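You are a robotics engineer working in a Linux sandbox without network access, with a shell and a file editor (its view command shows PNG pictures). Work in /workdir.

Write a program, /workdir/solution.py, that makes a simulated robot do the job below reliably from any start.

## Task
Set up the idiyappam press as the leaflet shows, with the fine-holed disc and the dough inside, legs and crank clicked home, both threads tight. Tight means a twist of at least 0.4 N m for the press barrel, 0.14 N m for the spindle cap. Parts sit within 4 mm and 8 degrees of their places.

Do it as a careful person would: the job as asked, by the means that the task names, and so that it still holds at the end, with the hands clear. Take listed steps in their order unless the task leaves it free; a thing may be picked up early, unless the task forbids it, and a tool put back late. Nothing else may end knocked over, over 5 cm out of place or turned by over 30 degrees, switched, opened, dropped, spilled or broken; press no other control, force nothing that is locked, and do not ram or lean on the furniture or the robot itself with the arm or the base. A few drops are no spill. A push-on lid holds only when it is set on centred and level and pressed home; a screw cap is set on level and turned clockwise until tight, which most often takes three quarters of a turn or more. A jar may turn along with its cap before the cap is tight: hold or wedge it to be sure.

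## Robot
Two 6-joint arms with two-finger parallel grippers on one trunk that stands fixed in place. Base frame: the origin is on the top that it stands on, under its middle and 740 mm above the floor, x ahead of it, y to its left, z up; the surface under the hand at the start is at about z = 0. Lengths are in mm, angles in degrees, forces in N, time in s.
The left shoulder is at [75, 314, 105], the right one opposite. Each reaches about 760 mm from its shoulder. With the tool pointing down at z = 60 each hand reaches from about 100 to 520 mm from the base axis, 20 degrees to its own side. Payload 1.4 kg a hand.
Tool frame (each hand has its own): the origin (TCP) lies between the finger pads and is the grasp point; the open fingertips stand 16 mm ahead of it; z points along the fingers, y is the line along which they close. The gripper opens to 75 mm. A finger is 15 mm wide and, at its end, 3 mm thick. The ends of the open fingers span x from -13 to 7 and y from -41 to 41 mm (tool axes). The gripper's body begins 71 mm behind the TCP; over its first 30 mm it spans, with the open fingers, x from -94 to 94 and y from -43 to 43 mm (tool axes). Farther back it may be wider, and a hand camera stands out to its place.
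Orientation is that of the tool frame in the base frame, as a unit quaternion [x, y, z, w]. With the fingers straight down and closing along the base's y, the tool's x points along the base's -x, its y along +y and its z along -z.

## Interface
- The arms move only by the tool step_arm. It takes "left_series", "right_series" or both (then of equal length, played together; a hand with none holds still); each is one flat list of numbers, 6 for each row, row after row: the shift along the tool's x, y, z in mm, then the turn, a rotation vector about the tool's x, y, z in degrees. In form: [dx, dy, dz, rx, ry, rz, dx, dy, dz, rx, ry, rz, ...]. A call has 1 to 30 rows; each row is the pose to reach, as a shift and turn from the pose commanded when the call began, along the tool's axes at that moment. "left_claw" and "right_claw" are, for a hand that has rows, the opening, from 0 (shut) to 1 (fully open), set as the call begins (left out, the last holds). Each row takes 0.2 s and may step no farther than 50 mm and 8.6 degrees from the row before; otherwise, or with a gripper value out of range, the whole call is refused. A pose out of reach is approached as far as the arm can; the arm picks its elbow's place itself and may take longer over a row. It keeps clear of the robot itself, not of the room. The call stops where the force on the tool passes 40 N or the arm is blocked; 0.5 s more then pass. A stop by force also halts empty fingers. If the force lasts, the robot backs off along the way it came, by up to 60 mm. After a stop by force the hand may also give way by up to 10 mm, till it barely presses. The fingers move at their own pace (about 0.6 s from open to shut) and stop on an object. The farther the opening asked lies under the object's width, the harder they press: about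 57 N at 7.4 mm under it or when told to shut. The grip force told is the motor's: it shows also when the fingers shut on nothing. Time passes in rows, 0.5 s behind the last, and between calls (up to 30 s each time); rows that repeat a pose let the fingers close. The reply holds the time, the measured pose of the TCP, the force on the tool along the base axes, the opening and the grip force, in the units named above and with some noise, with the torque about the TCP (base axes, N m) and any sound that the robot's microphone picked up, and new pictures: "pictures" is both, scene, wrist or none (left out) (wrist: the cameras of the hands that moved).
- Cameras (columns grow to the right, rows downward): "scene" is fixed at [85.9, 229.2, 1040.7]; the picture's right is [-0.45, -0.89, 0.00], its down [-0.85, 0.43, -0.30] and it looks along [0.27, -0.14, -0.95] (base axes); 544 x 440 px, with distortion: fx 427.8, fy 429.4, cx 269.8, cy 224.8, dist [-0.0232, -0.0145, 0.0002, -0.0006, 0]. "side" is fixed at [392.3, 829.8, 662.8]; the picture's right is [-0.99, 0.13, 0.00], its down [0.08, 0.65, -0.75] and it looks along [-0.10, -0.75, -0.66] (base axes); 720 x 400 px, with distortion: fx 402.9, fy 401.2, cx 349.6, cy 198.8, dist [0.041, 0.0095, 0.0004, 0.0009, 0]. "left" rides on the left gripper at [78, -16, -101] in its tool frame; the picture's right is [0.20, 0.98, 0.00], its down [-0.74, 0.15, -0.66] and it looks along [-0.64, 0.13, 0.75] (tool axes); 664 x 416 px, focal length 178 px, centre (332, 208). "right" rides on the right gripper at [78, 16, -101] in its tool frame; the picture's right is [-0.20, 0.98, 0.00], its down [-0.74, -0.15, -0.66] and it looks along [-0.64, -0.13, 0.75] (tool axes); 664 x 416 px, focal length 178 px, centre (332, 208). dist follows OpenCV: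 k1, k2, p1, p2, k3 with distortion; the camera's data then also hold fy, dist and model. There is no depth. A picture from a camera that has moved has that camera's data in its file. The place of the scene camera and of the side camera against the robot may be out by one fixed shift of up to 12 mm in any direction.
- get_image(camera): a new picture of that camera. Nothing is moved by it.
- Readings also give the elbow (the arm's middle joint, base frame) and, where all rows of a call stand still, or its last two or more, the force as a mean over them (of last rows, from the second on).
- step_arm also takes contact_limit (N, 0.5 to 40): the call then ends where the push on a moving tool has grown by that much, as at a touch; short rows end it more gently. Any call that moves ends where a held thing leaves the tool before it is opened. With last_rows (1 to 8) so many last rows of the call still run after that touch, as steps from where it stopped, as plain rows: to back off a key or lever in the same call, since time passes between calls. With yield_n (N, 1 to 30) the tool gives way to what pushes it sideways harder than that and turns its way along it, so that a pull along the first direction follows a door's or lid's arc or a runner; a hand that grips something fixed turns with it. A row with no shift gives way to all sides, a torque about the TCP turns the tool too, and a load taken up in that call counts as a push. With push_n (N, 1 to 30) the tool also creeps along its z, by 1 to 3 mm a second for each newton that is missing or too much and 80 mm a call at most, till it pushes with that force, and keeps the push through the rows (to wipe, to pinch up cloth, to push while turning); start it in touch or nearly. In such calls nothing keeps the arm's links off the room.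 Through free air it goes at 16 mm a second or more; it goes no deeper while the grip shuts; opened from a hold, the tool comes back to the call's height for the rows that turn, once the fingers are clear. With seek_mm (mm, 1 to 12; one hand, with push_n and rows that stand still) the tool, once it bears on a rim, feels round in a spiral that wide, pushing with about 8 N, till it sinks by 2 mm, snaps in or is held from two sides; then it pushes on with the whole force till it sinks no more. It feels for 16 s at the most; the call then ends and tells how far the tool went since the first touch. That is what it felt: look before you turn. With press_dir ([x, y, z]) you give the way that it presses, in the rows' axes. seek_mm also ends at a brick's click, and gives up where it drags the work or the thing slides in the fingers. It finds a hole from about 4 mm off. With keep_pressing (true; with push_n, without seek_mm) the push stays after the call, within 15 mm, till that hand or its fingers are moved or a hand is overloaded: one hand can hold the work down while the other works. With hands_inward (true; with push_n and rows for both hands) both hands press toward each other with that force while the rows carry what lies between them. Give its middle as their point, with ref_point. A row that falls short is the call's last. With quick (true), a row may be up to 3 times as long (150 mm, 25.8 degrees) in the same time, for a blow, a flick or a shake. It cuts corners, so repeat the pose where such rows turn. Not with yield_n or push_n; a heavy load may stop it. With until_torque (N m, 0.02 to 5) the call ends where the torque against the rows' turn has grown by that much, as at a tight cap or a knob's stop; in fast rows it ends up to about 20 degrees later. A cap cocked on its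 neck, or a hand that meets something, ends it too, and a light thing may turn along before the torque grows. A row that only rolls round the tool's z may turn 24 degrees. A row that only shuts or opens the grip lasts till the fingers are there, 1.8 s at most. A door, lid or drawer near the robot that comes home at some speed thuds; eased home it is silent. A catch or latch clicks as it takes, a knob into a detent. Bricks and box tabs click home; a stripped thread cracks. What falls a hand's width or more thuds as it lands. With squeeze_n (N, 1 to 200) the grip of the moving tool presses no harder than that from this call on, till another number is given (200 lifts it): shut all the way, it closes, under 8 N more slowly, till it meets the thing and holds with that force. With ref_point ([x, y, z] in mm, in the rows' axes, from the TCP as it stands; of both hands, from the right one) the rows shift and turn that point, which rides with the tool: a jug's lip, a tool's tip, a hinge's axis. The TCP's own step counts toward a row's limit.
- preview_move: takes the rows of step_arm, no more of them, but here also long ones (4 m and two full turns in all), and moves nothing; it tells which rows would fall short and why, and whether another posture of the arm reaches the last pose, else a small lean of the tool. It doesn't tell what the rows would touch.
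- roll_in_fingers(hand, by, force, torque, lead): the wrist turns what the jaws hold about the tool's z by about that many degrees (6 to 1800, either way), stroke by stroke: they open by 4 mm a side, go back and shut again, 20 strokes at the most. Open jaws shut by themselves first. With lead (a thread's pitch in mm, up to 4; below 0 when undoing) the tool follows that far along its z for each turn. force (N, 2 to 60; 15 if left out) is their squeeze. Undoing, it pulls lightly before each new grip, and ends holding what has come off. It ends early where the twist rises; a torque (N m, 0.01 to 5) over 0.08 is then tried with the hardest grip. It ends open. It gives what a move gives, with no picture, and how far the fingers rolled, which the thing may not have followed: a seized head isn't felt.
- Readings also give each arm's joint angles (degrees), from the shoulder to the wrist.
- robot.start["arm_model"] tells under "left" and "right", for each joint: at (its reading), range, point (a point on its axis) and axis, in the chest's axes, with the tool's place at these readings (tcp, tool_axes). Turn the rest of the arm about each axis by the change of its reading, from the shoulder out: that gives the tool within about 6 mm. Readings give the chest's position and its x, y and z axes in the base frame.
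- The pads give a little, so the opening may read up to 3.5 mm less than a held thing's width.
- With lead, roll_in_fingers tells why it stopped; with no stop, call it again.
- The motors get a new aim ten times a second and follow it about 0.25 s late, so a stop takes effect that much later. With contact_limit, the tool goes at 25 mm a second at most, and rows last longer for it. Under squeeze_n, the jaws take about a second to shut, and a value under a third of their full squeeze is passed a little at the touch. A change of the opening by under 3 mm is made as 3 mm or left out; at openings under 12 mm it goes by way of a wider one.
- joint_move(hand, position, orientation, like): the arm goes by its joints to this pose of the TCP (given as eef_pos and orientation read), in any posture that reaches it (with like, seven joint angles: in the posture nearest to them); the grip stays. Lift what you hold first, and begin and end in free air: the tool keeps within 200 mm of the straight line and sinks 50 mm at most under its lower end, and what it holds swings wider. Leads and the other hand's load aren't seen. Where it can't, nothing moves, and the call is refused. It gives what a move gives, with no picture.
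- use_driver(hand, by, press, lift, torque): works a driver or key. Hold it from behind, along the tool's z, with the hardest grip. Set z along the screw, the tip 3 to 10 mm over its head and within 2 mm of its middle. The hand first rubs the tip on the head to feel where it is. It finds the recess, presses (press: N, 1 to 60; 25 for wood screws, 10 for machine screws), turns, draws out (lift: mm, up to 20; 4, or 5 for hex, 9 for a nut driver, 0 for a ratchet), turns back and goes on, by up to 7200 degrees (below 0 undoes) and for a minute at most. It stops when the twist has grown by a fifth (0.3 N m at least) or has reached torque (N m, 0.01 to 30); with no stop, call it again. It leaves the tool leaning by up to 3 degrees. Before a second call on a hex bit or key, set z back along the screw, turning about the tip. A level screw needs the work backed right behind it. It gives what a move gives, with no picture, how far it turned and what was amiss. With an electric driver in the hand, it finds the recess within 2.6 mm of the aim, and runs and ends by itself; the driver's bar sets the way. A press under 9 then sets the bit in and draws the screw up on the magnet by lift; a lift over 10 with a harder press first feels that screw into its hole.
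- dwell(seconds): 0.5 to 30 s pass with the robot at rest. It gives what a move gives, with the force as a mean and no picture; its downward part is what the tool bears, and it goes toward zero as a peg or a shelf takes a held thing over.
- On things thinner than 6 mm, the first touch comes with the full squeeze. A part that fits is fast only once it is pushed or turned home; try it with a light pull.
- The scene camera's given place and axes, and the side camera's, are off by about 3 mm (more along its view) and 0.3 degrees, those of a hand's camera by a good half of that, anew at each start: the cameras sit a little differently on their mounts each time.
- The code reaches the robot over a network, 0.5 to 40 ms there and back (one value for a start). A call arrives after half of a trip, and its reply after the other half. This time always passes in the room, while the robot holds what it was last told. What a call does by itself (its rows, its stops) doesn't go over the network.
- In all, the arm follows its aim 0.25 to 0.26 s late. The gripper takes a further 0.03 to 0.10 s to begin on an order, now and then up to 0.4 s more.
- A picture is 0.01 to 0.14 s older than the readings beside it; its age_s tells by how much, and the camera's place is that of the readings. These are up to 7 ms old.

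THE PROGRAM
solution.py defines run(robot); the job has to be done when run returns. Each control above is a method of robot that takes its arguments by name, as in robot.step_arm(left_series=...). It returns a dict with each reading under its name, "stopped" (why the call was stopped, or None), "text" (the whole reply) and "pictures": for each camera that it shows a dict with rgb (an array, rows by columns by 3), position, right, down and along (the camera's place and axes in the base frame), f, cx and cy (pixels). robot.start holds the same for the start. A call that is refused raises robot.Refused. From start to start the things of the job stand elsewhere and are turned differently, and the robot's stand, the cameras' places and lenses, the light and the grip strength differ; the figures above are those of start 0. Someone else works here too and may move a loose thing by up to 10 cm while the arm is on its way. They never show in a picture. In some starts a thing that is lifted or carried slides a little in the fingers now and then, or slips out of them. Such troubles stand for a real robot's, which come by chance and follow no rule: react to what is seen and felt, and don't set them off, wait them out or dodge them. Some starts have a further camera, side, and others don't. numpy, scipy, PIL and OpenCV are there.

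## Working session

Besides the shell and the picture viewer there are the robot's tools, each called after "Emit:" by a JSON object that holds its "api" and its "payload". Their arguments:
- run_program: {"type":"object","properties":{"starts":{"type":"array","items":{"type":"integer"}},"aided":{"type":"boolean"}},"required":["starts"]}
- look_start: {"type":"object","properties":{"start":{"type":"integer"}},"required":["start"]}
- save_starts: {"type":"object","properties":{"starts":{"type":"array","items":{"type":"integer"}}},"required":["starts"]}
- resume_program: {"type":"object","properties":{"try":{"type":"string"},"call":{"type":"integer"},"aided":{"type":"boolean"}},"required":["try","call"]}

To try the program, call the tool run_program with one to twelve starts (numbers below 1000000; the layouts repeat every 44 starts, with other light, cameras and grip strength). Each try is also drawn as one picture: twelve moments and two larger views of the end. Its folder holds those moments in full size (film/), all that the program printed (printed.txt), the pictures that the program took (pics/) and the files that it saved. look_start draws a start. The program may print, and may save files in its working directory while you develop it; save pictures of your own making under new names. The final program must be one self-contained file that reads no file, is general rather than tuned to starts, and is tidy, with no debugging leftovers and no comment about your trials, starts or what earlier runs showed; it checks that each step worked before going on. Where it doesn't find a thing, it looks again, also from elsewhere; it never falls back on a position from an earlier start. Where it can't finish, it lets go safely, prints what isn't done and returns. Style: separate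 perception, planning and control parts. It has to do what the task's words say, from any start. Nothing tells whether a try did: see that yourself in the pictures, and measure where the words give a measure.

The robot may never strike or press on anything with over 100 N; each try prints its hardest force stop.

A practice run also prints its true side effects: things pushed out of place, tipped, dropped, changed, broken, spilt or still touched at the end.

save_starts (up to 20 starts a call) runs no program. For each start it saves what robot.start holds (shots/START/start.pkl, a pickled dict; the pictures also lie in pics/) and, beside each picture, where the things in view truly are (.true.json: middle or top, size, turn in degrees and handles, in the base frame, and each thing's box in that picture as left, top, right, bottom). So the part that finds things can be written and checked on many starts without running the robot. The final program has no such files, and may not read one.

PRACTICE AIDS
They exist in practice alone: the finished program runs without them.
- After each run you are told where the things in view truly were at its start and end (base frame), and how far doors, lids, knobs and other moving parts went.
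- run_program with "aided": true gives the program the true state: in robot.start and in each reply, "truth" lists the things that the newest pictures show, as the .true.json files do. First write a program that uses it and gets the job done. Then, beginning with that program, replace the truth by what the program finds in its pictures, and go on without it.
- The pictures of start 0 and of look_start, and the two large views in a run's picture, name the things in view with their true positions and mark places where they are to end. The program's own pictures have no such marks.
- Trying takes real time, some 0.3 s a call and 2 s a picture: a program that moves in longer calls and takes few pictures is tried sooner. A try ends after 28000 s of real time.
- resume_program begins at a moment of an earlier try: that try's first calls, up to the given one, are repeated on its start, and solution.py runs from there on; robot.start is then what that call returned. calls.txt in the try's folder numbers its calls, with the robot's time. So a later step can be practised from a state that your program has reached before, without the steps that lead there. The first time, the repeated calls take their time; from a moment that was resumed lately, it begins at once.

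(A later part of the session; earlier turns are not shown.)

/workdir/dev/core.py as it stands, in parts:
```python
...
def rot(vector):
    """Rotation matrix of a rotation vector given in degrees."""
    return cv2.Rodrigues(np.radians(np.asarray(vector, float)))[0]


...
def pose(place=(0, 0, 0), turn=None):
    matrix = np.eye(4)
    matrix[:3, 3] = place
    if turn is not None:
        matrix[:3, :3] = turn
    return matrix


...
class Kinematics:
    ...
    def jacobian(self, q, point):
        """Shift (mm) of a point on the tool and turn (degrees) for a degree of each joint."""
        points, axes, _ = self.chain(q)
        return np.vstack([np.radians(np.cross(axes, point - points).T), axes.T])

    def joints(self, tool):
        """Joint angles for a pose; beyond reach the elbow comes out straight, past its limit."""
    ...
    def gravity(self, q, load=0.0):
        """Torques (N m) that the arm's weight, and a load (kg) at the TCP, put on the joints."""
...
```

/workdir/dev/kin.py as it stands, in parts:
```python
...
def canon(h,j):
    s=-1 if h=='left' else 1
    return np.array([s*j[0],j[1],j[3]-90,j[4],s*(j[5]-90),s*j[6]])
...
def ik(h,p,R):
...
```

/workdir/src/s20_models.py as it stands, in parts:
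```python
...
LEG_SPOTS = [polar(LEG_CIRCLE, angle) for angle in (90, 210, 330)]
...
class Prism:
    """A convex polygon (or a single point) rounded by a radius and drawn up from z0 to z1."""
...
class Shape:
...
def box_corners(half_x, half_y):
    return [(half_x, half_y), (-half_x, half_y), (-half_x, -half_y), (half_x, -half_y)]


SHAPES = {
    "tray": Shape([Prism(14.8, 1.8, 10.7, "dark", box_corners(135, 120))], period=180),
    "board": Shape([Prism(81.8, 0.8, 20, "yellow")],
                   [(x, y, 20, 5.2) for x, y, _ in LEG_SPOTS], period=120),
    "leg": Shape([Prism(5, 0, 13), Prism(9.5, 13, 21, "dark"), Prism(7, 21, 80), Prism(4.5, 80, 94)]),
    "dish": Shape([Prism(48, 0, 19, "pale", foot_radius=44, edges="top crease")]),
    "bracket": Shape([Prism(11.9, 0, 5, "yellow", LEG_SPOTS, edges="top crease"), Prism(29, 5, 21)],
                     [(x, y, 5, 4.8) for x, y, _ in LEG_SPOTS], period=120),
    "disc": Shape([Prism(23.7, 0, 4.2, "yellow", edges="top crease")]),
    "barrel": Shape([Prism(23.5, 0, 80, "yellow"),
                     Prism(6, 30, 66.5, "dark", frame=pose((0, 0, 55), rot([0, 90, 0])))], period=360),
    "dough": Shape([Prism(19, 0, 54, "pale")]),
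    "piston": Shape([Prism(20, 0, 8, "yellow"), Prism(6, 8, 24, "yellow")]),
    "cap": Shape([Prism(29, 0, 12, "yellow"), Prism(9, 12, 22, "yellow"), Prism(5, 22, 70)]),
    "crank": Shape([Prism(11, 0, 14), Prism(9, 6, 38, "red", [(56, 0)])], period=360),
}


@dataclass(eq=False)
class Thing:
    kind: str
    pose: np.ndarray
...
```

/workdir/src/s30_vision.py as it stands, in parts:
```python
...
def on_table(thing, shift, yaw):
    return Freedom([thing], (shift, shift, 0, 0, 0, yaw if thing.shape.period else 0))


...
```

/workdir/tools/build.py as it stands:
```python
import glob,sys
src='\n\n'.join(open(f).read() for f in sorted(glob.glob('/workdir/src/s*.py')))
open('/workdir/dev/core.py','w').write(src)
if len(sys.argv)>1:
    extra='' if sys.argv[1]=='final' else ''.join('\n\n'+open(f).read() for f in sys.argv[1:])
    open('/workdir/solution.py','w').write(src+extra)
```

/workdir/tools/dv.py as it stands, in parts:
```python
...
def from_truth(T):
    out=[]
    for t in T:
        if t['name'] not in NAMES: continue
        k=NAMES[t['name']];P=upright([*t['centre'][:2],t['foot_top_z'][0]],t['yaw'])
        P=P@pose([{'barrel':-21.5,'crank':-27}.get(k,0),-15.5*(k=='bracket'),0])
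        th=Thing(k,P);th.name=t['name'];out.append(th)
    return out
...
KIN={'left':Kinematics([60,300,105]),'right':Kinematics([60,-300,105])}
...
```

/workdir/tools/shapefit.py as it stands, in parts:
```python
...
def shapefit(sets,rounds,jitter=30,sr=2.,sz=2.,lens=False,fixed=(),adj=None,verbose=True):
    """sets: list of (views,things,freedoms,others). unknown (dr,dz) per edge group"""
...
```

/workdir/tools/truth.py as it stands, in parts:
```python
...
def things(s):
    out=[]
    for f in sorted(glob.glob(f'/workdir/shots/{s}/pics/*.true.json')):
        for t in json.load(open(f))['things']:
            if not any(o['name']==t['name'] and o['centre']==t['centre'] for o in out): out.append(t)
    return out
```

```bash
cd /workdir; cat dev/kin.py dev/base1.py dev/base2.py; cat tools/shapefit.py tools/truth.py; cat solution.py; cat tmp/c4.py tmp/c5.py tmp/c6.py; rm tmp/free*.pkl; df -h . | tail -1
```

```text
import numpy as np
from scipy.spatial.transform import Rotation as Rot
def rz(a):
    c,s=np.cos(np.radians(a)),np.sin(np.radians(a)); return np.array([[c,-s,0],[s,c,0],[0,0,1.]])
def ry(a):
    c,s=np.cos(np.radians(a)),np.sin(np.radians(a)); return np.array([[c,0,s],[0,1.,0],[-s,0,c]])
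def rx(a):
    c,s=np.cos(np.radians(a)),np.sin(np.radians(a)); return np.array([[1.,0,0],[0,c,-s],[0,s,c]])
DOWN = np.diag([-1.,1,-1])
T0=ry(90)
BASE={'left':np.array([60,300,105.]),'right':np.array([60,-300,105.])}
LO=np.array([-148,-88,-88,-88,-88,-118.]);HI=np.array([148,118,85,88,88,118.])
def canon(h,j):
    s=-1 if h=='left' else 1
    return np.array([s*j[0],j[1],j[3]-90,j[4],s*(j[5]-90),s*j[6]])
def fk(h,q,links=False):
    R=rz(q[0]);p=BASE[h]+R@[20,0,0];L=[p]
    R=R@ry(q[1]);p=p+R@[0,0,264];L.append(p)
    R=R@ry(q[2]);p=p+R@[245,0,60];L.append(p)
    R=R@ry(q[3]);p=p+R@[74,0,0];L.append(p)
    R=R@rz(-q[4])@rx(q[5])@T0;p=p+R@[44,0,166.3]
    return (p,R,L) if links else (p,R)
def ik(h,p,R):
    W=p-R@[44,0,166.3]-BASE[h]
    q1=np.degrees(np.arctan2(W[1],W[0]))
    M=rz(-q1)@R@T0.T
    a5=-np.degrees(np.arcsin(np.clip(M[1,0],-1,1)))
    ph=np.degrees(np.arctan2(-M[2,0],M[0,0]))
    a6=np.degrees(np.arctan2(-M[1,2],M[1,1]))
    r=np.hypot(W[0],W[1])-20-74*np.cos(np.radians(ph)); z=W[2]+74*np.sin(np.radians(ph))
    d=np.hypot(r,z);l1=264;l2=np.hypot(245,60)
    if d>l1+l2-0.5: return None
    a=np.degrees(np.arccos((l1*l1+d*d-l2*l2)/(2*l1*d)))
    q2=90-np.degrees(np.arctan2(z,r))-a
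    e=np.array([r-l1*np.sin(np.radians(q2)),z-l1*np.cos(np.radians(q2))])
    f=np.degrees(np.arctan2(60,245)-np.arctan2(e[1],e[0]))
    return np.array([q1,q2,f-q2,ph-f,a5,a6])
def margin(h,p,R):
    q=ik(h,np.array(p,float),R)
    if q is None: return -99
    return min((q-LO).min(),(HI-q).min(),q[2]+76-12)
def tool(yaw,tilt): return rz(yaw)@ry(-tilt)@DOWN
import sys; sys.path.insert(0,'/workdir/dev')
import numpy as np, pickle, os, cv2
from kin import *
def rv(R): return Rot.from_matrix(R).as_rotvec(degrees=True)
def mat(v): return Rot.from_rotvec(v,degrees=True).as_matrix()
np.set_printoptions(precision=1,suppress=True,linewidth=200)
def heading(h,p): return np.degrees(np.arctan2(p[1]-BASE[h][1],p[0]-BASE[h][0]))
class Bot:
    def __init__(s,robot):
        s.r=robot; s.last=dict(robot.start); s.log=[]; s.pics=[]
        s.cmd={h:s.pose(h) for h in BASE}
    def pose(s,h):
        return np.array(s.last[h+'_eef_pos'],float), Rot.from_quat(s.last[h+'_orientation']).as_matrix()
    def q(s,h): return canon(h,s.last[h+'_joint angles'])
    def keep(s,rep,tag=''):
        s.last={**s.last,**rep}
        s.log.append((tag,{k:v for k,v in rep.items() if k!='pictures'},dict(s.cmd)))
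        return rep
    def jm(s,h,p,R):
        s.cmd[h]=(np.array(p,float),R)
        return s.keep(s.r.joint_move(hand=h,position=[float(x) for x in p],orientation=[float(x) for x in Rot.from_matrix(R).as_quat()]),'jm')
    def rows(s,h,poses,**kw):
        for i in range(0,len(poses),30):
            p0,R0=s.cmd[h]
            part=poses[i:i+30]
            kw[h+'_series']=[float(x) for p,R in part for x in np.r_[R0.T@(p-p0),rv(R0.T@R)]]
            r=s.r.step_arm(**kw)
            s.cmd[h]=part[-1]
            s.keep(r,'rows')
            if r['stopped'] or 'out of reach' in r['text']:
                print('  STOP',r['stopped'],[l for l in r['text'].split('\n') if 'reach' in l])
                s.cmd[h]=s.pose(h); break
        return r
    def line(s,h,p,R=None,step=25,rstep=6,hold=0,**kw):
        p0,R0=s.cmd[h]; p=np.array(p,float)
        if R is None: R=R0
        w=rv(R@R0.T)
        n=int(max(1,np.ceil(np.linalg.norm(p-p0)/step),np.ceil(np.linalg.norm(w)/rstep)))
        return s.rows(h,[(p0+(p-p0)*(i+1)/n,mat(w*(i+1)/n)@R0) for i in range(n)]+[(p,R)]*hold,**kw)
    def joint(s,h,p,R,hold=1,**kw):
        q0=ik(h,*s.cmd[h]);q1=ik(h,np.array(p,float),R)
        n=1
        while True:
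            P=[fk(h,q0+(q1-q0)*i/n) for i in range(n+1)]
            if all(np.linalg.norm(a[0]-b[0])<30 and np.linalg.norm(rv(a[1]@b[1].T))<7 for a,b in zip(P,P[1:])): break
            n+=1
        return s.rows(h,P[1:]+[P[-1]]*hold,**kw)
    def look(s,cam,tag=''):
        r=s.r.get_image(camera=cam)
        d=dict(r['pictures'][cam]); d.update(cam=cam,tag=tag,truth=r.get('truth'),state={k:v for k,v in s.last.items() if k.startswith(('left','right','clock'))},cmd=dict(s.cmd))
        s.pics.append(d); return d
    def save(s):
        pickle.dump((s.log,s.pics),open('log.pkl','wb'))
def mintilt(h,p,yaw,t0=0,m=5):
    return next((t for t in range(t0,91) if margin(h,p,tool(yaw,t))>m),None)
from base1 import *
sys.path.insert(0,'/workdir/tools')
from kinfit import grav,frames
from sfm import camR
CAL0={'right':(np.array([-2.68,.3,-.46,2.23,-1.9,-2.33]),np.array([-.8,-1.58,2.06,.1,.04,.05])),
      'left':(np.array([-2.08,.13,.06,-3.52,-.94,-1.45]),np.array([-3.07,-.17,.79,-.07,.1,.01]))}
COMP=np.array([0,.04,.03,.25,.4,0]); BACK=np.array([-.15,0,0,0,-.09,-.05])
def ortho(R):
    u,s,vt=np.linalg.svd(R);return u@vt
MOUNT={'left':(np.array([78,-15.89,-102.26]),ortho(np.array([[0.2035,0.9791,0.0007],[-0.7393,0.1541,-0.6555],[-0.6419,0.1329,0.7552]]).T)),
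       'right':(np.array([78.25,16.55,-99.7]),ortho(np.array([[-0.2022,0.9794,0.0008],[-0.7397,-0.1522,-0.6555],[-0.6419,-0.1331,0.7552]]).T))}
def trueq(h,q,lag): return q+CAL0[h][0]+COMP*grav(h,q)+BACK*np.tanh(lag/.15)
def truecam(h,p,R):
    m=CAL0[h][1]; return p+R@(MOUNT[h][0]+m[:3]),R@mat(m[3:])@MOUNT[h][1]
def picpose(pic):
    h=pic['cam'];tR=camR(pic)@MOUNT[h][1].T;q=ik(h,np.array(pic['position'])-tR@MOUNT[h][0],tR)
    return truecam(h,*fk(h,trueq(h,q,ik(h,*pic['cmd'][h])-q)))
def proj(c,Rc,X):
    Y=(np.atleast_2d(X)-c)@Rc; return Y[:,:2]/Y[:,2:].clip(min=1e-3)*177.5+[331.5,207.5]
def virtual(pic,X,half=60,s=6,up=(0,0,1),pose=None):
    """upright virtual view centred on X; s px per mm"""
    c,Rc=pose or picpose(pic);X=np.array(X,float);z=X-c;D=np.linalg.norm(z);z/=D
    x=np.cross(z,up);x/=np.linalg.norm(x);y=np.cross(z,x)
    g=(np.arange(2*half*s)-half*s)/s;u,v=np.meshgrid(g,g)
    P=X+u[...,None]*x+v[...,None]*y
    uv=proj(c,Rc,P.reshape(-1,3)).reshape(*u.shape,2).astype(np.float32)
    return cv2.remap(np.ascontiguousarray(pic['rgb'][:,:,::-1]),uv[...,0],uv[...,1],cv2.INTER_CUBIC)
def spheres(h,q):
    O,A,p,R=frames(h,q)
    S=[(p+R@v,r) for v,r in (([-3,38,5],14),([-3,-38,5],14),([-20,45,-25],22),([-20,-45,-25],22),([-40,50,-60],32),([-40,-50,-60],32),([-44,0,-85],48),([-44,0,-130],40),([85,0,-108],32),([30,0,-110],20))]
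    S+=[(O[4],50),(O[3],50)]+[(O[2]+(O[3]-O[2])*t,42) for t in (0,.25,.5,.75)]
    return np.array([s[0] for s in S]),np.array([s[1] for s in S])
def observer(h,X,az,el,D,qo,rng,zmin=100,n=6000):
    """pose whose camera sees X from azimuth az, elevation el at about D"""
    o='left' if h=='right' else 'right';So,ro=spheres(o,qo);best=None
    X=np.array(X,float)
    for i in range(n):
        a,e,d=az+rng.normal(0,10),el+rng.normal(0,6),D*rng.uniform(.9,1.5)
        c=X+d*(rz(a)@ry(-e)@[1,0,0])
        R=rz(a+180+rng.uniform(-65,65))@ry(-rng.uniform(0,70))@rx(rng.normal(0,10))@DOWN
        p=c-R@MOUNT[h][0]
        u,v=proj(c,R@MOUNT[h][1],X)[0]
        if not(70<u<594 and 60<v<300) or (abs(u-332)<190 and v>105): continue
        if margin(h,p,R)<7: continue
        S,r=spheres(h,ik(h,p,R))
        if (S[:,2]-r).min()<zmin or (S[:,0]+r-(480+.73*S[:,2])).max()>0: continue
        cl=(np.linalg.norm(S[:,None]-So,axis=2)-r[:,None]-ro).min()
        cl=min(cl,(np.linalg.norm(S-X,axis=1)-r).min()-35)
        if cl<15: continue
        sc=abs(a-az)/10+abs(e-el)/8+(d/D-1)*8
        if best is None or sc<best[0]: best=(sc,p,R)
    return best and best[1:]
SLIP=np.array([.2,.55,.4,.3,.3,.3])
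class Bot2(Bot):
    def qm(s,h):
        q=ik(h,*s.pose(h)); return s.q(h) if q is None else 0.5*(q+s.q(h))
    def true(s,h):
        q=s.qm(h);return fk(h,trueq(h,q,ik(h,*s.cmd[h])-q))
    def aim(s,h,p,R):
        q=ik(h,np.array(p,float),R);return fk(h,q-CAL0[h][0]-COMP*grav(h,q))
    def tjoint(s,h,p,R,**kw): return s.joint(h,*s.aim(h,p,R),**kw)
    def tline(s,h,p,R,**kw): return s.line(h,*s.aim(h,p,R),**kw)
    def fine(s,h,p,tol=.7,ztol=2,n=8,pt=(0,0,0)):
        for i in range(n+1):
            tp,tR=s.true(h);tp=tp+tR@pt;e=np.array(p)-tp
            if (np.hypot(*e[:2])<tol and abs(e[2])<ztol) or i==n: break
            q=s.qm(h);O,A,_,_=frames(h,q)
            J=np.radians(np.cross(A[:3],tp-O[:3]).T)
            d=np.linalg.solve(J,e*[1,1,1 if abs(e[2])>ztol/2 else 0])
            qc=ik(h,*s.cmd[h])
            for j in range(3):
                if np.linalg.norm(J[:,j]*d[j]*[1,1,tol/ztol])<tol*.5: continue
                new=q[j]+d[j]+np.sign(d[j])*SLIP[j]
                if (new-qc[j])*np.sign(d[j])<.08: new=qc[j]+np.sign(d[j])*max(.08,abs(d[j])*.6)
                qc[j]=new
            s.rows(h,[fk(h,qc)])
        s.say('  fine',i,e)
        return e
    def say(s,*a):
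        with open('out.txt','a') as f: print(*a,file=f)
    def claw(s,h,gap,n=4,**kw):
        r=s.rows(h,[s.cmd[h]]*n,**{h+'_claw':gap/75},**kw);s.say('  claw',gap,r[h+'_finger_gap'],r[h+'_grasp_force']);return r
    def extra(s,r):
        s.say('   >',r['stopped'],[l for l in r['text'].split('\n') if not l.startswith(('left_','right_','chest','clock')) and 'joints allow' not in l])
    def tru(s,name,cam='scene'):
        t=[(t['centre'],t['yaw'],t['tilt']) for t in s.look(cam,'truth')['truth'] if name in t['name']];s.say('  truth',name,t);return t
PARK={'left':([250,420,200],tool(32,20)),'right':([250,-420,200],tool(-32,20))}
from dv import *
def shapefit(sets,rounds,jitter=30,sr=2.,sz=2.,lens=False,fixed=(),adj=None,verbose=True):
    """sets: list of (views,things,freedoms,others). unknown (dr,dz) per edge group"""
    adj={} if adj is None else adj;cnt={}
    for reach in rounds:
        pairs=[]
        for V,T,F,O in sets:
            for v in V:
                for t in T:
                    p,tg,src=v.contour(t,[*T,*O])
                    if len(p)<10: continue
                    ns=len(t.shape.solids);keys=[];out=np.zeros_like(p);ax=np.zeros_like(p)
                    for i in range(len(p)):
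                        if src[i]>=ns:
                            hh=t.shape.holes[src[i]-ns];keys.append((t.kind,'hole',f'z{hh[2]}r{hh[3]}'));out[i]=np.cross(tg[i],UP);ax[i]=UP;continue
                        so=t.shape.solids[src[i]];Rf=so.frame[:3,:3];l=apply(inverse(so.frame),p[i]);tl=tg[i]@Rf
                        if abs(tl[2])>.5:
                            d=l-so.corners[np.argmin(norm(so.corners[:,:2]-l[:2]))];d[2]=0;out[i]=Rf@d/norm(d);keys.append((t.kind,str(src[i]),'side'))
                        else:
                            out[i]=Rf@np.cross(tl,UP);ax[i]=Rf[:,2];keys.append((t.kind,str(src[i]),'top' if abs(l[2]-so.z1)<.01 else 'foot'))
                    for k in keys: adj.setdefault(k,np.zeros(2))
                    pairs.append((v,t,F,p,tg,keys,out,ax))
        Fs=[f for s in sets for f in s[2]];Vs=list({id(v):v for s in sets for v in s[0]}.values());Ls=list({id(v.rig):v.rig for v in Vs}.values()) if lens else []
        K=list(adj);sp=[f.spread for f in Fs]+[JITTER*jitter]*len(Vs)+[l.spread for l in Ls]+[np.array([1e-3,1e-3] if k in fixed or k[0] in fixed else [sr,1e-3 if k[2]=='side' else sz]) for k in K]
        b=np.cumsum([0]+[len(x) for x in sp]);slot={(o if isinstance(o,tuple) else id(o)):np.arange(b[i],b[i+1]) for i,o in enumerate([*Fs,*Vs,*Ls,*K])};prior=np.concatenate(sp)**-2.
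        for it in range(3):
            val=np.concatenate([f.value for f in Fs]+[v.jitter for v in Vs]+[l.errors for l in Ls]+[adj[k] for k in K]);H=np.diag(prior);g=-prior*val;cnt={}
            for v,t,F,p,tg,keys,out,ax in pairs:
                a=np.array([adj[k] for k in keys]);R=t.pose[:3,:3];X=apply(t.pose,p+out*a[:,:1]+ax*a[:,1:])
                px,n=v.normals(X,tg@R.T);o,c=v.nearest_edges(px,n,reach);w=c/(1+(o/(.35*reach))**2)*min(1,60/len(p))/(.3*reach)**2
                lev=v.leverage(X,n);bl=[(id(f),f.twists()) for f in F if t in f.things]+[(id(v),-v.twists[:,:6])]+([(id(v.rig),-v.twists)] if lens else [])
                rows=[lev@np.hstack([x for _,x in bl])];idx=[slot[k] for k,_ in bl]
                for k in set(keys):
                    m=np.array([x==k for x in keys]);rows.append(np.c_[(lev[:,:3]*(out@R.T)).sum(1),(lev[:,:3]*(ax@R.T)).sum(1)]*m[:,None]);idx.append(slot[k]);cnt.setdefault(k,[]).extend(zip(o[m],c[m]))
                rows=np.hstack(rows);idx=np.concatenate(idx);H[np.ix_(idx,idx)]+=rows.T@(rows*w[:,None]);g[idx]+=rows.T@(w*o)
            st=np.linalg.solve(H,g)
            for f in Fs: f.move(st[slot[id(f)]])
            for l in Ls: l.errors+=st[slot[id(l)]]
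            for v in Vs: v.jitter+=st[slot[id(v)]];v.update()
            for k in K: adj[k]=adj[k]+st[slot[k]]
    sd=np.sqrt(np.diag(np.linalg.inv(H)))
    if verbose:
      for k in sorted(cnt):
        a=np.array(cnt[k]);print(k,'dr,dz',adj[k],'sd',sd[slot[k]],'n',len(a),'mad %.2f clear %.2f'%(np.median(abs(a[:,0])),a[:,1].mean()))
    return adj
import json,glob,pickle,numpy as np
def things(s):
    out=[]
    for f in sorted(glob.glob(f'/workdir/shots/{s}/pics/*.true.json')):
        for t in json.load(open(f))['things']:
            if not any(o['name']==t['name'] and o['centre']==t['centre'] for o in out): out.append(t)
    return out
import sys; sys.path.insert(0,'/workdir/dev')
from base2 import *
def run(robot):
    b=Bot2(robot);rng=np.random.default_rng(0)
    for h in PARK:
        p,R=b.pose(h); b.jm(h,p+[0,0,15],R); b.tjoint(h,*PARK[h])
    for yaw,claw,az,el in ((10,75,100,5),(10,0,100,5),(70,75,100,5),(70,20,100,5),(-30,75,130,0),(40,75,130,0)):
        b.tjoint('left',*PARK['left'])
        b.tjoint('right',[330,-20,150],tool(yaw,20),hold=4,right_claw=claw/75)
        X=b.true('right')[0]+[0,0,35]
        o=observer('left',X,az,el,170,b.qm('right'),rng)
        if o is None: b.say('none');continue
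        b.tjoint('left',*o)
        b.look('left','grip')['other']=b.true('right'); b.look('right','own')
    b.save()
import sys; sys.path.insert(0,'/workdir/tools')
from dv import *
import truth
s=int(sys.argv[1])
ini={0:{'right':[-.63,.09,-.37,2.52,-2.02,-2.28,-2.19,-.15,.67,-.19,-.18,-.05,8.65,-.18,-4.3,-.27,-.66,0],'left':[0,0,-.5,-3.5,-1.2,-1.3,-1.3,.6,3,0,-.1,0,-14.8,-1.4,-1,0,-.5,0]},
3:{'right':[-.15,.6,.12,-1.98,-.05,.27,-.58,2.4,-2.2,-.12,-.09,-.04,-8.6,1.28,1.06,-.08,-1.22,0],'left':[.33,-.03,-.31,-2.02,1.05,.71,-.52,.59,2.3,.05,-.07,-.03,-7.28,1.66,-2.09,.2,-.65,0]}}[s]
rigs={};V=oldviews(f'runs/004_start{s}',rigs,['cal'])
for h in rigs: rigs[h].errors[:]=ini[h]
for v in V: v.update()
T=from_truth(truth.things(s));T0=from_truth(truth.things(s))
use=[t for t in T if t.kind in('tray','board','bracket','disc')]
fit(V,use,[],(6,4),list(rigs.values()),T)
fit(V,use,[on_table(t,.4,.4) for t in use],(3,2,1.5,1.5),list(rigs.values()),T)
for h,L in rigs.items(): print(h,L.errors,np.std([v.jitter for v in V if v.h==h],0))
rest=[t for t in T if t not in use]
fit(V,rest+use,[on_table(t,.5,.5) for t in rest],(2,1.5),[],T)
for t,p in zip(T,T0):
    print(t.kind,(t.place-p.place)[:2],round(wrap(yaw_of(t.pose)-yaw_of(p.pose)),2),np.round(np.median([s for s,n in (v.support(t,T) for v in V) if n>30]),2),end='; ')
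pickle.dump((rigs,V,T),open(f'tmp/cal{s}.pkl','wb'))
import sys; sys.path.insert(0,'/workdir/tools')
from dv import *
import kin
from scipy.optimize import least_squares
s=int(sys.argv[1])
lenses,V,T=pickle.load(open(f'tmp/free{s}b.pkl','rb'))
use=[t for t in T if t.kind in('tray','board','bracket','disc')]
fit(V,use,[on_table(t,.05,.05) for t in use],(2,1.5,1.5),[],T,jitter=30)
log,pics=pickle.load(open(f'runs/004_start{s}/log.pkl','rb'));pics=[p for p in pics if p['tag']=='cal']
for h in ('right','left'):
    D=[];K=KIN[h]
    for v,p in zip(V,pics):
        if v.h!=h: continue
        H=np.zeros((6,6))
        for t in use:
            P,tg,_=v.contour(t,T)
            if len(P)<10: continue
            X=apply(t.pose,P);px,n=v.normals(X,tg@t.pose[:3,:3].T);o,c=v.nearest_edges(px,n,1.5);L=v.leverage(X,n)
            L=np.c_[L[:,:3],np.radians(np.cross(X-v.eye,L[:,:3]))];H+=L.T@(L*(c/(1+(o/.5)**2))[:,None])*min(1,30/len(P))/.3**2
        st=p['state'];Tt=pose(st[h+'_eef_pos'],Rotation.from_quat(st[h+'_orientation']).as_matrix());q=(K.joints(Tt)+kin.canon(h,st[h+'_joint angles']))/2
        J=K.jacobian(q,v.eye);C=np.linalg.inv(H+1e-6*np.eye(6))+J@J.T*.04**2
        D.append((v.pose.copy(),q,np.tanh((kin.ik(h,*p['cmd'][h])-q)/.15),K.gravity(q),np.linalg.cholesky(np.linalg.inv(C)).T))
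    names=dict(off=(0,6,3),mount=(6,9,2),mrot=(9,12,.3),base=(12,15,15),btilt=(15,17,1),sag=(17,23,.5),play=(23,29,.3),link=(29,34,5),gsign=(34,40,.3))
    for use_ in (['off','mount','mrot'],['off','mount','mrot','base'],['off','mount','mrot','base','sag','play'],['off','mount','mrot','base','sag','play','gsign'],list(names)):
        sg=np.full(40,1e-4)
        for k in use_: sg[names[k][0]:names[k][1]]=names[k][2]
        def res(x):
            w=x*sg;out=[];K2=Kinematics(K.base+w[12:15]);K2.SHOULDER=(20+w[29],0,0);K2.UPPER_ARM=(0,0,264+w[30]);K2.FOREARM=(245+w[31],0,60);K2.WRIST=(74+w[32],w[33],0)
            for P,q,dr,g,W in D:
                C=turn_about(K.base,[w[15],w[16],0])@K2.tool(q+w[:6]+(w[17:23]+('sag' not in use_)*Lens.SAG)*g-(w[23:29]+('play' not in use_)*Lens.PLAY)*dr+w[34:]*np.tanh(g/.04))@lenses[h].mount@pose(w[6:9],rot(w[9:12]))
                out.append(W@np.r_[C[:3,3]-P[:3,3],rotvec(C[:3,:3]@P[:3,:3].T)])
            return np.r_[np.ravel(out),x]
        r=least_squares(res,np.zeros(40),max_nfev=10,loss='soft_l1',f_scale=2);w=r.x*sg
        print(s,h,'cost %.0f'%r.cost,*[f'{k}{w[names[k][0]:names[k][1]]}' for k in use_])
import sys; sys.path.insert(0,'/workdir/tools')
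from dv import *
ims=[]
for k,zc,half in (('leg',47,55),('barrel',40,55),('cap',35,45),('crank',18,50),('piston',12,30),('dish',10,55)):
  for s in (0,3):
    rigs,V,T=pickle.load(open(f'tmp/cal{s}.pkl','rb'))
    t=[t for t in T if t.kind==k][0];X=apply(t.pose,(25*(k in('crank',)),0,zc))
    vs=[v for v in V if v.visible(X+np.array([[0,0,zc],[0,0,-zc],[25,0,0],[-25,0,0],[0,25,0],[0,-25,0]])).all()]
    def merit(v):
        d=v.eye-X;return np.hypot(*d[:2])/norm(d)/((X-v.eye)@v.pose[:3,2])
    v=max(vs,key=merit);ims.append(label(virtual(v,X,half,190/half,[t]),np.round(v.eye-X)))
sheet(ims,4)
/dev/vda        252G  2.1G   80G   3% /
```

View /workdir/start0/pics/000_scene.png

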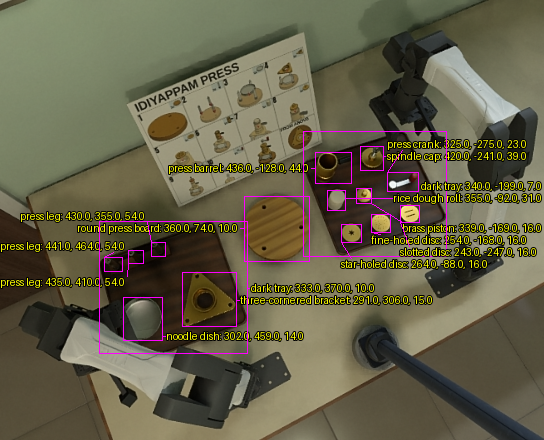

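View /workdir/tmp/a.png

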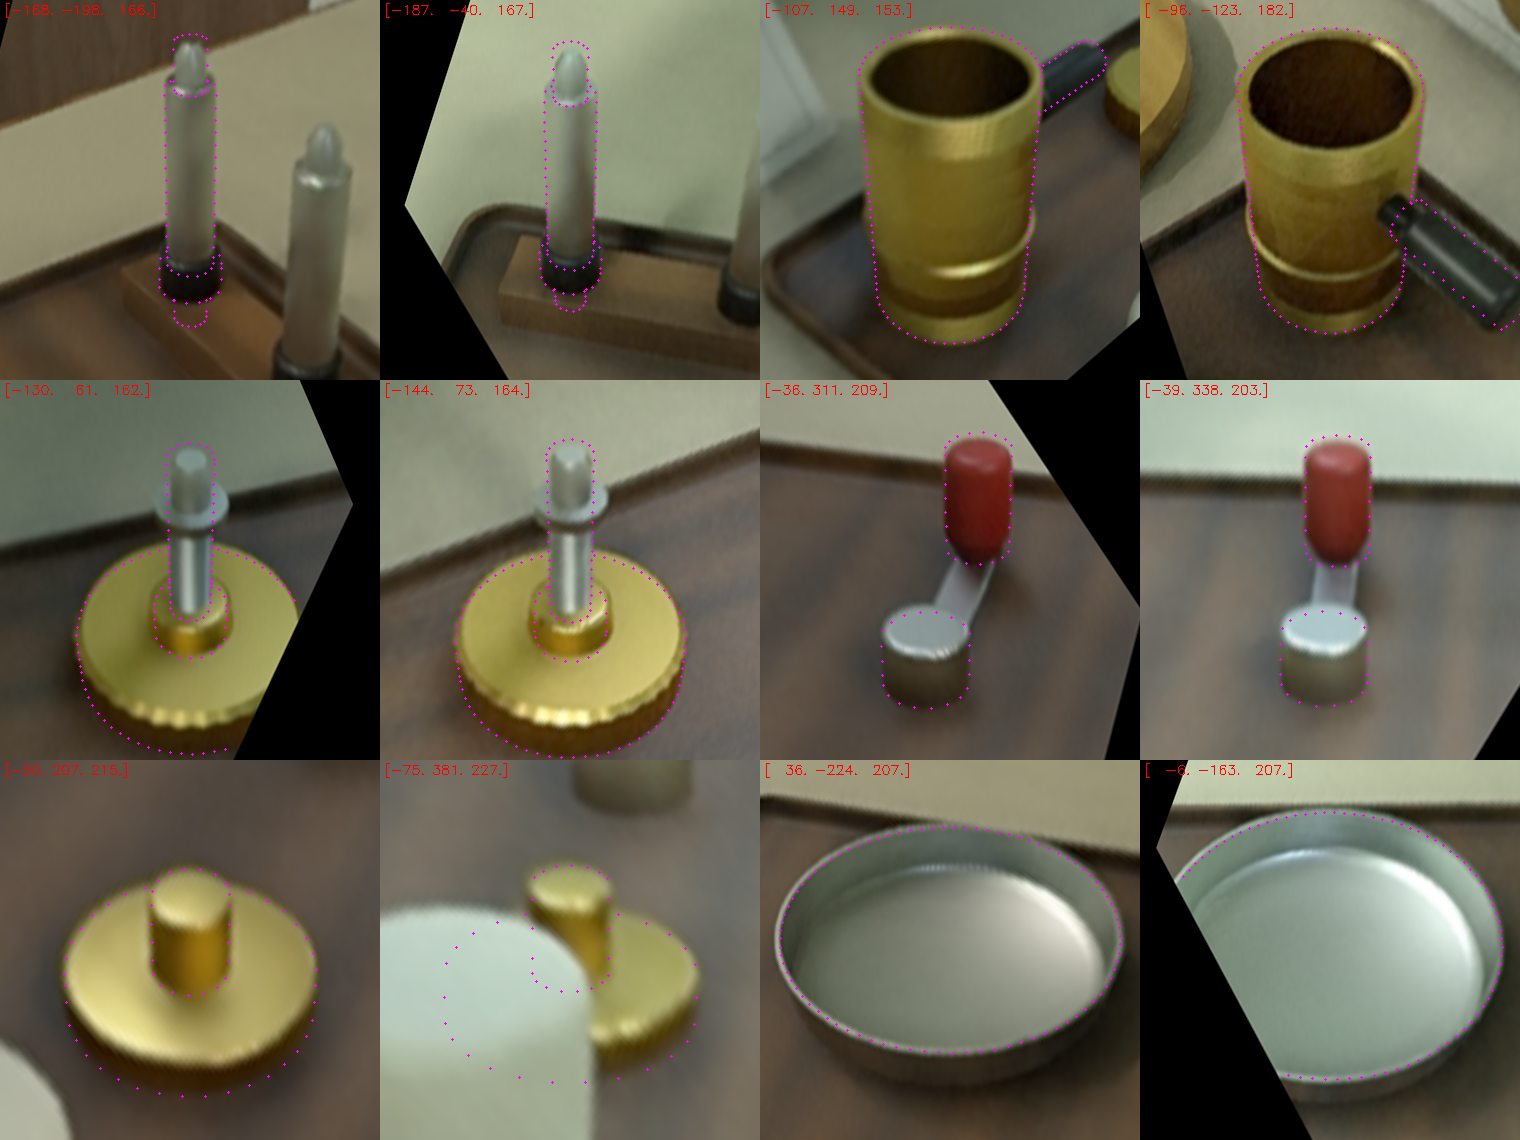

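```bash
cd /workdir && export OMP_NUM_THREADS=1 && cat > tmp/k.py <<'E'
import sys; sys.path.insert(0,'/workdir/tools')
from dv import *
import kin
for run in ('runs/004_start0','runs/004_start3','runs/005_start0'):
  log,pics=pickle.load(open(run+'/log.pkl','rb'))
  for h in KIN:
    K=KIN[h];A=[];B=[];G=[]
    for tag,rep,cmd in log:
        if h+'_eef_pos' not in rep or rep['stopped']: continue
        T=pose(rep[h+'_eef_pos'],Rotation.from_quat(rep[h+'_orientation']).as_matrix())
        q=(K.joints(T)+kin.canon(h,rep[h+'_joint angles']))/2
        qc=kin.ik(h,*cmd[h])
        if qc is None or abs(qc-q).max()>2: continue
        J=K.jacobian(q,T[:3,3]);w=np.r_[rep[h+'_contact_force'],rep[h+'_torque']]
        tau=np.degrees(J[:3].T)/1000@w[:3]+J[3:].T@w[3:]
        A.append(qc-q);B.append(tau);G.append(K.gravity(q))
    A,B,G=map(np.array,(A,B,G))
    if len(A)<20: continue
    print(run,h,len(A))
    for j in range(6):
        X=np.c_[np.radians(A[:,j]),G[:,j],np.ones(len(A))];c=np.linalg.lstsq(X,B[:,j],rcond=None)[0]
        print('  J',j+1,'kp,grav,const',c,'res %.3f'%np.std(B[:,j]-X@c),'tau sd %.2f'%B[:,j].std())
print(log[5][1]['text'])
E
python tmp/k.py
```

```text
runs/004_start0 left 122
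  J 1 kp,grav,const [-30.75   0.     0.07] res 0.155 tau sd 0.21
  J 2 kp,grav,const [17.09  0.07 -0.22] res 0.271 tau sd 0.34
  J 3 kp,grav,const [-113.43   -0.5     2.22] res 0.498 tau sd 0.80
  J 4 kp,grav,const [-24.86  -0.57   0.17] res 0.576 tau sd 0.60
  J 5 kp,grav,const [-13.89  -0.09   0.03] res 0.128 tau sd 0.14
  J 6 kp,grav,const [ -8.25 -15.62   0.01] res 0.058 tau sd 0.08
runs/004_start0 right 122
  J 1 kp,grav,const [-30.82   0.    -0.04] res 0.235 tau sd 0.26
  J 2 kp,grav,const [51.31  0.01  0.01] res 0.542 tau sd 0.69
  J 3 kp,grav,const [-100.29   -0.79    3.89] res 1.010 tau sd 1.39
  J 4 kp,grav,const [41.82  0.29 -0.09] res 1.001 tau sd 1.05
  J 5 kp,grav,const [ 3.   -0.26 -0.02] res 0.102 tau sd 0.10
  J 6 kp,grav,const [ -7.12 169.69  -0.  ] res 0.076 tau sd 0.10
runs/004_start3 left 121
  J 1 kp,grav,const [-32.67   0.    -0.03] res 0.160 tau sd 0.19
  J 2 kp,grav,const [11.36  0.04 -0.11] res 0.360 tau sd 0.38
  J 3 kp,grav,const [-37.4   -0.19   0.88] res 0.711 tau sd 0.77
  J 4 kp,grav,const [-7.36  0.48 -0.3 ] res 0.580 tau sd 0.58
  J 5 kp,grav,const [5.21 0.74 0.04] res 0.101 tau sd 0.11
  J 6 kp,grav,const [-5.05 72.61 -0.02] res 0.054 tau sd 0.08
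runs/004_start3 right 122
  J 1 kp,grav,const [-27.7   0.    0.1] res 0.223 tau sd 0.24
  J 2 kp,grav,const [33.16  0.    0.23] res 0.415 tau sd 0.53
  J 3 kp,grav,const [-87.23   0.22  -1.06] res 0.706 tau sd 1.13
  J 4 kp,grav,const [51.35  0.77 -0.19] res 0.771 tau sd 0.82
  J 5 kp,grav,const [ 3.69  0.27 -0.02] res 0.109 tau sd 0.11
  J 6 kp,grav,const [ -8.17 101.62   0.01] res 0.063 tau sd 0.09
runs/005_start0 left 254
  J 1 kp,grav,const [-221.44    0.      0.04] res 0.141 tau sd 0.14
  J 2 kp,grav,const [-42912.49  -5198.6   29547.34] res 0.126 tau sd 0.13
  J 3 kp,grav,const [ -101.65 -1974.55  9686.08] res 0.187 tau sd 0.19
  J 4 kp,grav,const [  -8.3  3959.93  144.36] res 0.135 tau sd 0.14
  J 5 kp,grav,const [-26258158.88  -3337443.17    165353.21] res 0.089 tau sd 0.09
  J 6 kp,grav,const [ 2.48e+04 -1.90e+09 -1.05e+06] res 0.031 tau sd 0.03
runs/005_start0 right 254
  J 1 kp,grav,const [-37.77   0.    -0.06] res 0.219 tau sd 0.25
  J 2 kp,grav,const [19.35  0.36 -2.79] res 0.498 tau sd 0.54
  J 3 kp,grav,const [-114.93    0.96   -5.22] res 0.876 tau sd 1.17
  J 4 kp,grav,const [-59.36   1.77  -0.98] res 0.769 tau sd 0.87
  J 5 kp,grav,const [ 1.31 -1.49  0.03] res 0.095 tau sd 0.10
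  J 6 kp,grav,const [-7.6  -7.99 -0.02] res 0.040 tau sd 0.05
clock: 6.7
left_eef_pos: [233.9, 502.8, 114.2]
left_orientation: [-0.004, 1.0, 0.004, 0.0]
left_contact_force: [0.6, 0.5, 0.0]
left_torque: [0.0, -0.02, -0.02]
left_finger_gap: 74.9
left_grasp_force: 0.1
left_joint angles: [-42.8, 5.3, 0.0, 101.5, 72.8, 90.4, -42.4]
left_elbow: [92.8, 329.9, 367.8]
right_eef_pos: [358.5, -17.8, 156.6]
right_orientation: [-0.373, 0.904, 0.08, 0.195]
right_contact_force: [4.5, 3.4, 1.8]
right_torque: [-0.05, 0.06, -0.02]
right_finger_gap: 74.9
right_grasp_force: 0.2
right_joint angles: [43.3, 18.3, 0.0, 76.8, 60.6, 89.3, -1.5]
right_elbow: [135.2, -230.0, 356.3]
right joints allow a turn about the tool's z of: [120.0, -120.0]
chest position: [0.0, 0.0, 104.8]
chest axes: [[1.0, 0.0, 0.0], [0.0, 1.0, 0.0], [0.0, 0.0, 1.0]]
```

```bash
cd /workdir && export OMP_NUM_THREADS=1 && python - <<'E'
import re
s=open('src/s20_models.py').read()
a=s.index('SHAPES = {');b=s.index('@dataclass(eq=False)')
s=s[:a]+'''SHAPES = {
    "tray": Shape([Prism(14.8, 1.8, 10.7, "dark", box_corners(135, 120))], period=180),
    "board": Shape([Prism(81.8, 0.8, 20, "yellow")],
                   [(x, y, 20, 5.2) for x, y, _ in LEG_SPOTS], period=120),
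    "leg": Shape([Prism(5, 0, 13, edges="sides"), Prism(9, 13, 23, "dark", edges="sides"),
                  Prism(7.5, 23, 80, edges="sides top"), Prism(3, 80, 93, foot_radius=4.8, edges="sides top")]),
    "dish": Shape([Prism(49, 0, 19, "pale", foot_radius=44, edges="top crease")]),
    "bracket": Shape([Prism(11.9, 0, 5, "yellow", LEG_SPOTS, edges="top crease"), Prism(29, 5, 21, edges="top crease sides")],
                     [(x, y, 5, 4.8) for x, y, _ in LEG_SPOTS] + [(0, 0, 21, 24.5)], period=120),
    "disc": Shape([Prism(23.7, 0, 4.2, "yellow", edges="top crease")]),
    "barrel": Shape([Prism(23.5, 0, 80, "yellow", edges="top sides"),
                     Prism(7, 32, 66, "dark", frame=pose((0, 0, 52), rot([0, 90, 0])))], [(0, 0, 80, 20.5)], period=360),
    "dough": Shape([Prism(19, 0, 53, "pale")]),
    "piston": Shape([Prism(20, 0, 8, "yellow", edges="top crease"), Prism(6.3, 8, 23.5, "yellow", edges="top sides")]),
    "cap": Shape([Prism(28.5, 0, 13, "yellow", edges="top crease sides"), Prism(10, 13, 23, "yellow", edges="foot sides"),
                  Prism(5, 23, 54, edges="sides"), Prism(8.5, 54, 56, edges="top foot"), Prism(4.5, 56, 69, edges="top sides")]),
    "crank": Shape([Prism(11, 0, 16, edges="top crease sides"), Prism(8.5, 12, 37, "red", [(56, 0)], edges="top sides")], period=360),
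}


'''+s[b:]
open('src/s20_models.py','w').write(s)
E
python tools/build.py && cat > tmp/c7.py <<'E'
import sys; sys.path.insert(0,'/workdir/tools')
from shapefit import *
import truth
sets=[]
for s in (0,3):
    rigs,V,T=pickle.load(open(f'tmp/cal{s}.pkl','rb'))
    T0=from_truth(truth.things(s))
    sets.append((V,T,[on_table(t,.4,.4) for t in T],[]))
shapefit(sets,(2.5,1.5,1.2),jitter=1,fixed=('tray','board'))
E
time python tmp/c7.py
```

```text
('barrel', '0', 'side') dr,dz [0.46 0.  ] sd [0.01 0.  ] n 3501 mad 0.32 clear 0.88
('barrel', '0', 'top') dr,dz [ 0.61 -1.5 ] sd [0.03 0.06] n 1664 mad 0.45 clear 0.89
('barrel', '1', 'foot') dr,dz [-1.    0.24] sd [0.12 0.07] n 371 mad 0.61 clear 0.75
('barrel', '1', 'side') dr,dz [0.25 0.  ] sd [0.02 0.  ] n 1240 mad 0.40 clear 0.92
('barrel', '1', 'top') dr,dz [ 0.98 -0.72] sd [0.07 0.06] n 555 mad 0.54 clear 0.89
('barrel', 'hole', 'z80r20.5') dr,dz [ 0.22 -0.86] sd [0.01 0.03] n 2688 mad 0.26 clear 0.99
('board', '0', 'foot') dr,dz [ 0. -0.] sd [0. 0.] n 2791 mad 0.13 clear 0.90
('board', '0', 'side') dr,dz [-0.  0.] sd [0. 0.] n 570 mad 0.29 clear 0.86
('board', '0', 'top') dr,dz [-0. -0.] sd [0. 0.] n 6660 mad 0.16 clear 0.82
('board', 'hole', 'z20r5.2') dr,dz [-0. -0.] sd [0. 0.] n 4481 mad 0.16 clear 0.99
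('bracket', '0', 'top') dr,dz [ 0.1  -0.53] sd [0.01 0.03] n 3796 mad 0.14 clear 0.98
('bracket', '1', 'side') dr,dz [0.01 0.  ] sd [0.04 0.  ] n 296 mad 0.20 clear 0.79
('bracket', '1', 'top') dr,dz [ 0.06 -0.05] sd [0.02 0.04] n 2086 mad 0.19 clear 0.78
('bracket', 'hole', 'z21r24.5') dr,dz [1.5  0.08] sd [0.02 0.05] n 1774 mad 0.20 clear 0.95
('bracket', 'hole', 'z5r4.8') dr,dz [-0.02 -0.43] sd [0.01 0.03] n 2573 mad 0.18 clear 0.97
('cap', '0', 'side') dr,dz [0.06 0.  ] sd [0.04 0.  ] n 396 mad 0.68 clear 0.94
('cap', '0', 'top') dr,dz [0.48 0.69] sd [0.02 0.04] n 2994 mad 0.27 clear 0.98
('cap', '1', 'foot') dr,dz [0.64 3.03] sd [0.05 0.08] n 613 mad 0.14 clear 0.92
('cap', '1', 'side') dr,dz [0.6 0. ] sd [0.03 0.  ] n 307 mad 0.13 clear 0.94
('cap', '2', 'side') dr,dz [-0.03  0.  ] sd [0.02 0.  ] n 875 mad 0.25 clear 0.91
('cap', '3', 'foot') dr,dz [-0.71 -0.05] sd [0.05 0.08] n 568 mad 0.24 clear 0.87
('cap', '3', 'top') dr,dz [-0.31  1.9 ] sd [0.04 0.09] n 430 mad 0.24 clear 0.89
('cap', '4', 'side') dr,dz [-0.18  0.  ] sd [0.02 0.  ] n 430 mad 0.19 clear 0.90
('cap', '4', 'top') dr,dz [-0.97  0.71] sd [0.05 0.08] n 584 mad 0.24 clear 0.83
('crank', '0', 'side') dr,dz [-0.59  0.  ] sd [0.02 0.  ] n 407 mad 0.57 clear 0.92
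('crank', '0', 'top') dr,dz [-0.43  0.06] sd [0.02 0.05] n 1087 mad 0.27 clear 0.97
('crank', '1', 'side') dr,dz [0.67 0.  ] sd [0.01 0.  ] n 614 mad 0.18 clear 0.92
('crank', '1', 'top') dr,dz [ 0.61 -1.13] sd [0.03 0.06] n 455 mad 0.22 clear 0.94
('disc', '0', 'top') dr,dz [ 0.16 -0.26] sd [0.01 0.03] n 3194 mad 0.11 clear 0.99
('dish', '0', 'top') dr,dz [ 0.3  -0.24] sd [0.01 0.04] n 3033 mad 0.14 clear 0.98
('dough', '0', 'foot') dr,dz [-0.15  3.34] sd [0.03 0.06] n 880 mad 0.11 clear 0.95
('dough', '0', 'side') dr,dz [0.13 0.  ] sd [0.01 0.  ] n 1793 mad 0.10 clear 0.97
('dough', '0', 'top') dr,dz [-0.42 -1.57] sd [0.02 0.04] n 1220 mad 0.16 clear 0.98
('leg', '0', 'side') dr,dz [0.76 0.  ] sd [0.04 0.  ] n 439 mad 0.62 clear 0.58
('leg', '1', 'side') dr,dz [0.08 0.  ] sd [0.02 0.  ] n 663 mad 0.14 clear 0.95
('leg', '2', 'side') dr,dz [-0.56  0.  ] sd [0.01 0.  ] n 4687 mad 0.21 clear 0.88
('leg', '2', 'top') dr,dz [-0.83  2.62] sd [0.03 0.06] n 927 mad 0.23 clear 0.80
('leg', '3', 'side') dr,dz [0.46 0.  ] sd [0.02 0.  ] n 881 mad 0.43 clear 0.78
('leg', '3', 'top') dr,dz [-0.82  0.5 ] sd [0.04 0.05] n 1278 mad 0.25 clear 0.82
('piston', '0', 'top') dr,dz [-0.01  0.5 ] sd [0.01 0.04] n 1613 mad 0.17 clear 0.98
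('piston', '1', 'side') dr,dz [0.09 0.  ] sd [0.02 0.  ] n 399 mad 0.24 clear 0.93
('piston', '1', 'top') dr,dz [-0.66  0.49] sd [0.04 0.07] n 447 mad 0.18 clear 0.89
('tray', '0', 'foot') dr,dz [-0.  0.] sd [0. 0.] n 4274 mad 0.15 clear 0.98
('tray', '0', 'side') dr,dz [-0.  0.] sd [0. 0.] n 178 mad 0.13 clear 0.98
('tray', '0', 'top') dr,dz [0. 0.] sd [0. 0.] n 19779 mad 0.11 clear 0.98
real	0m26.430s
user	0m25.244s
sys	0m0.666s
```

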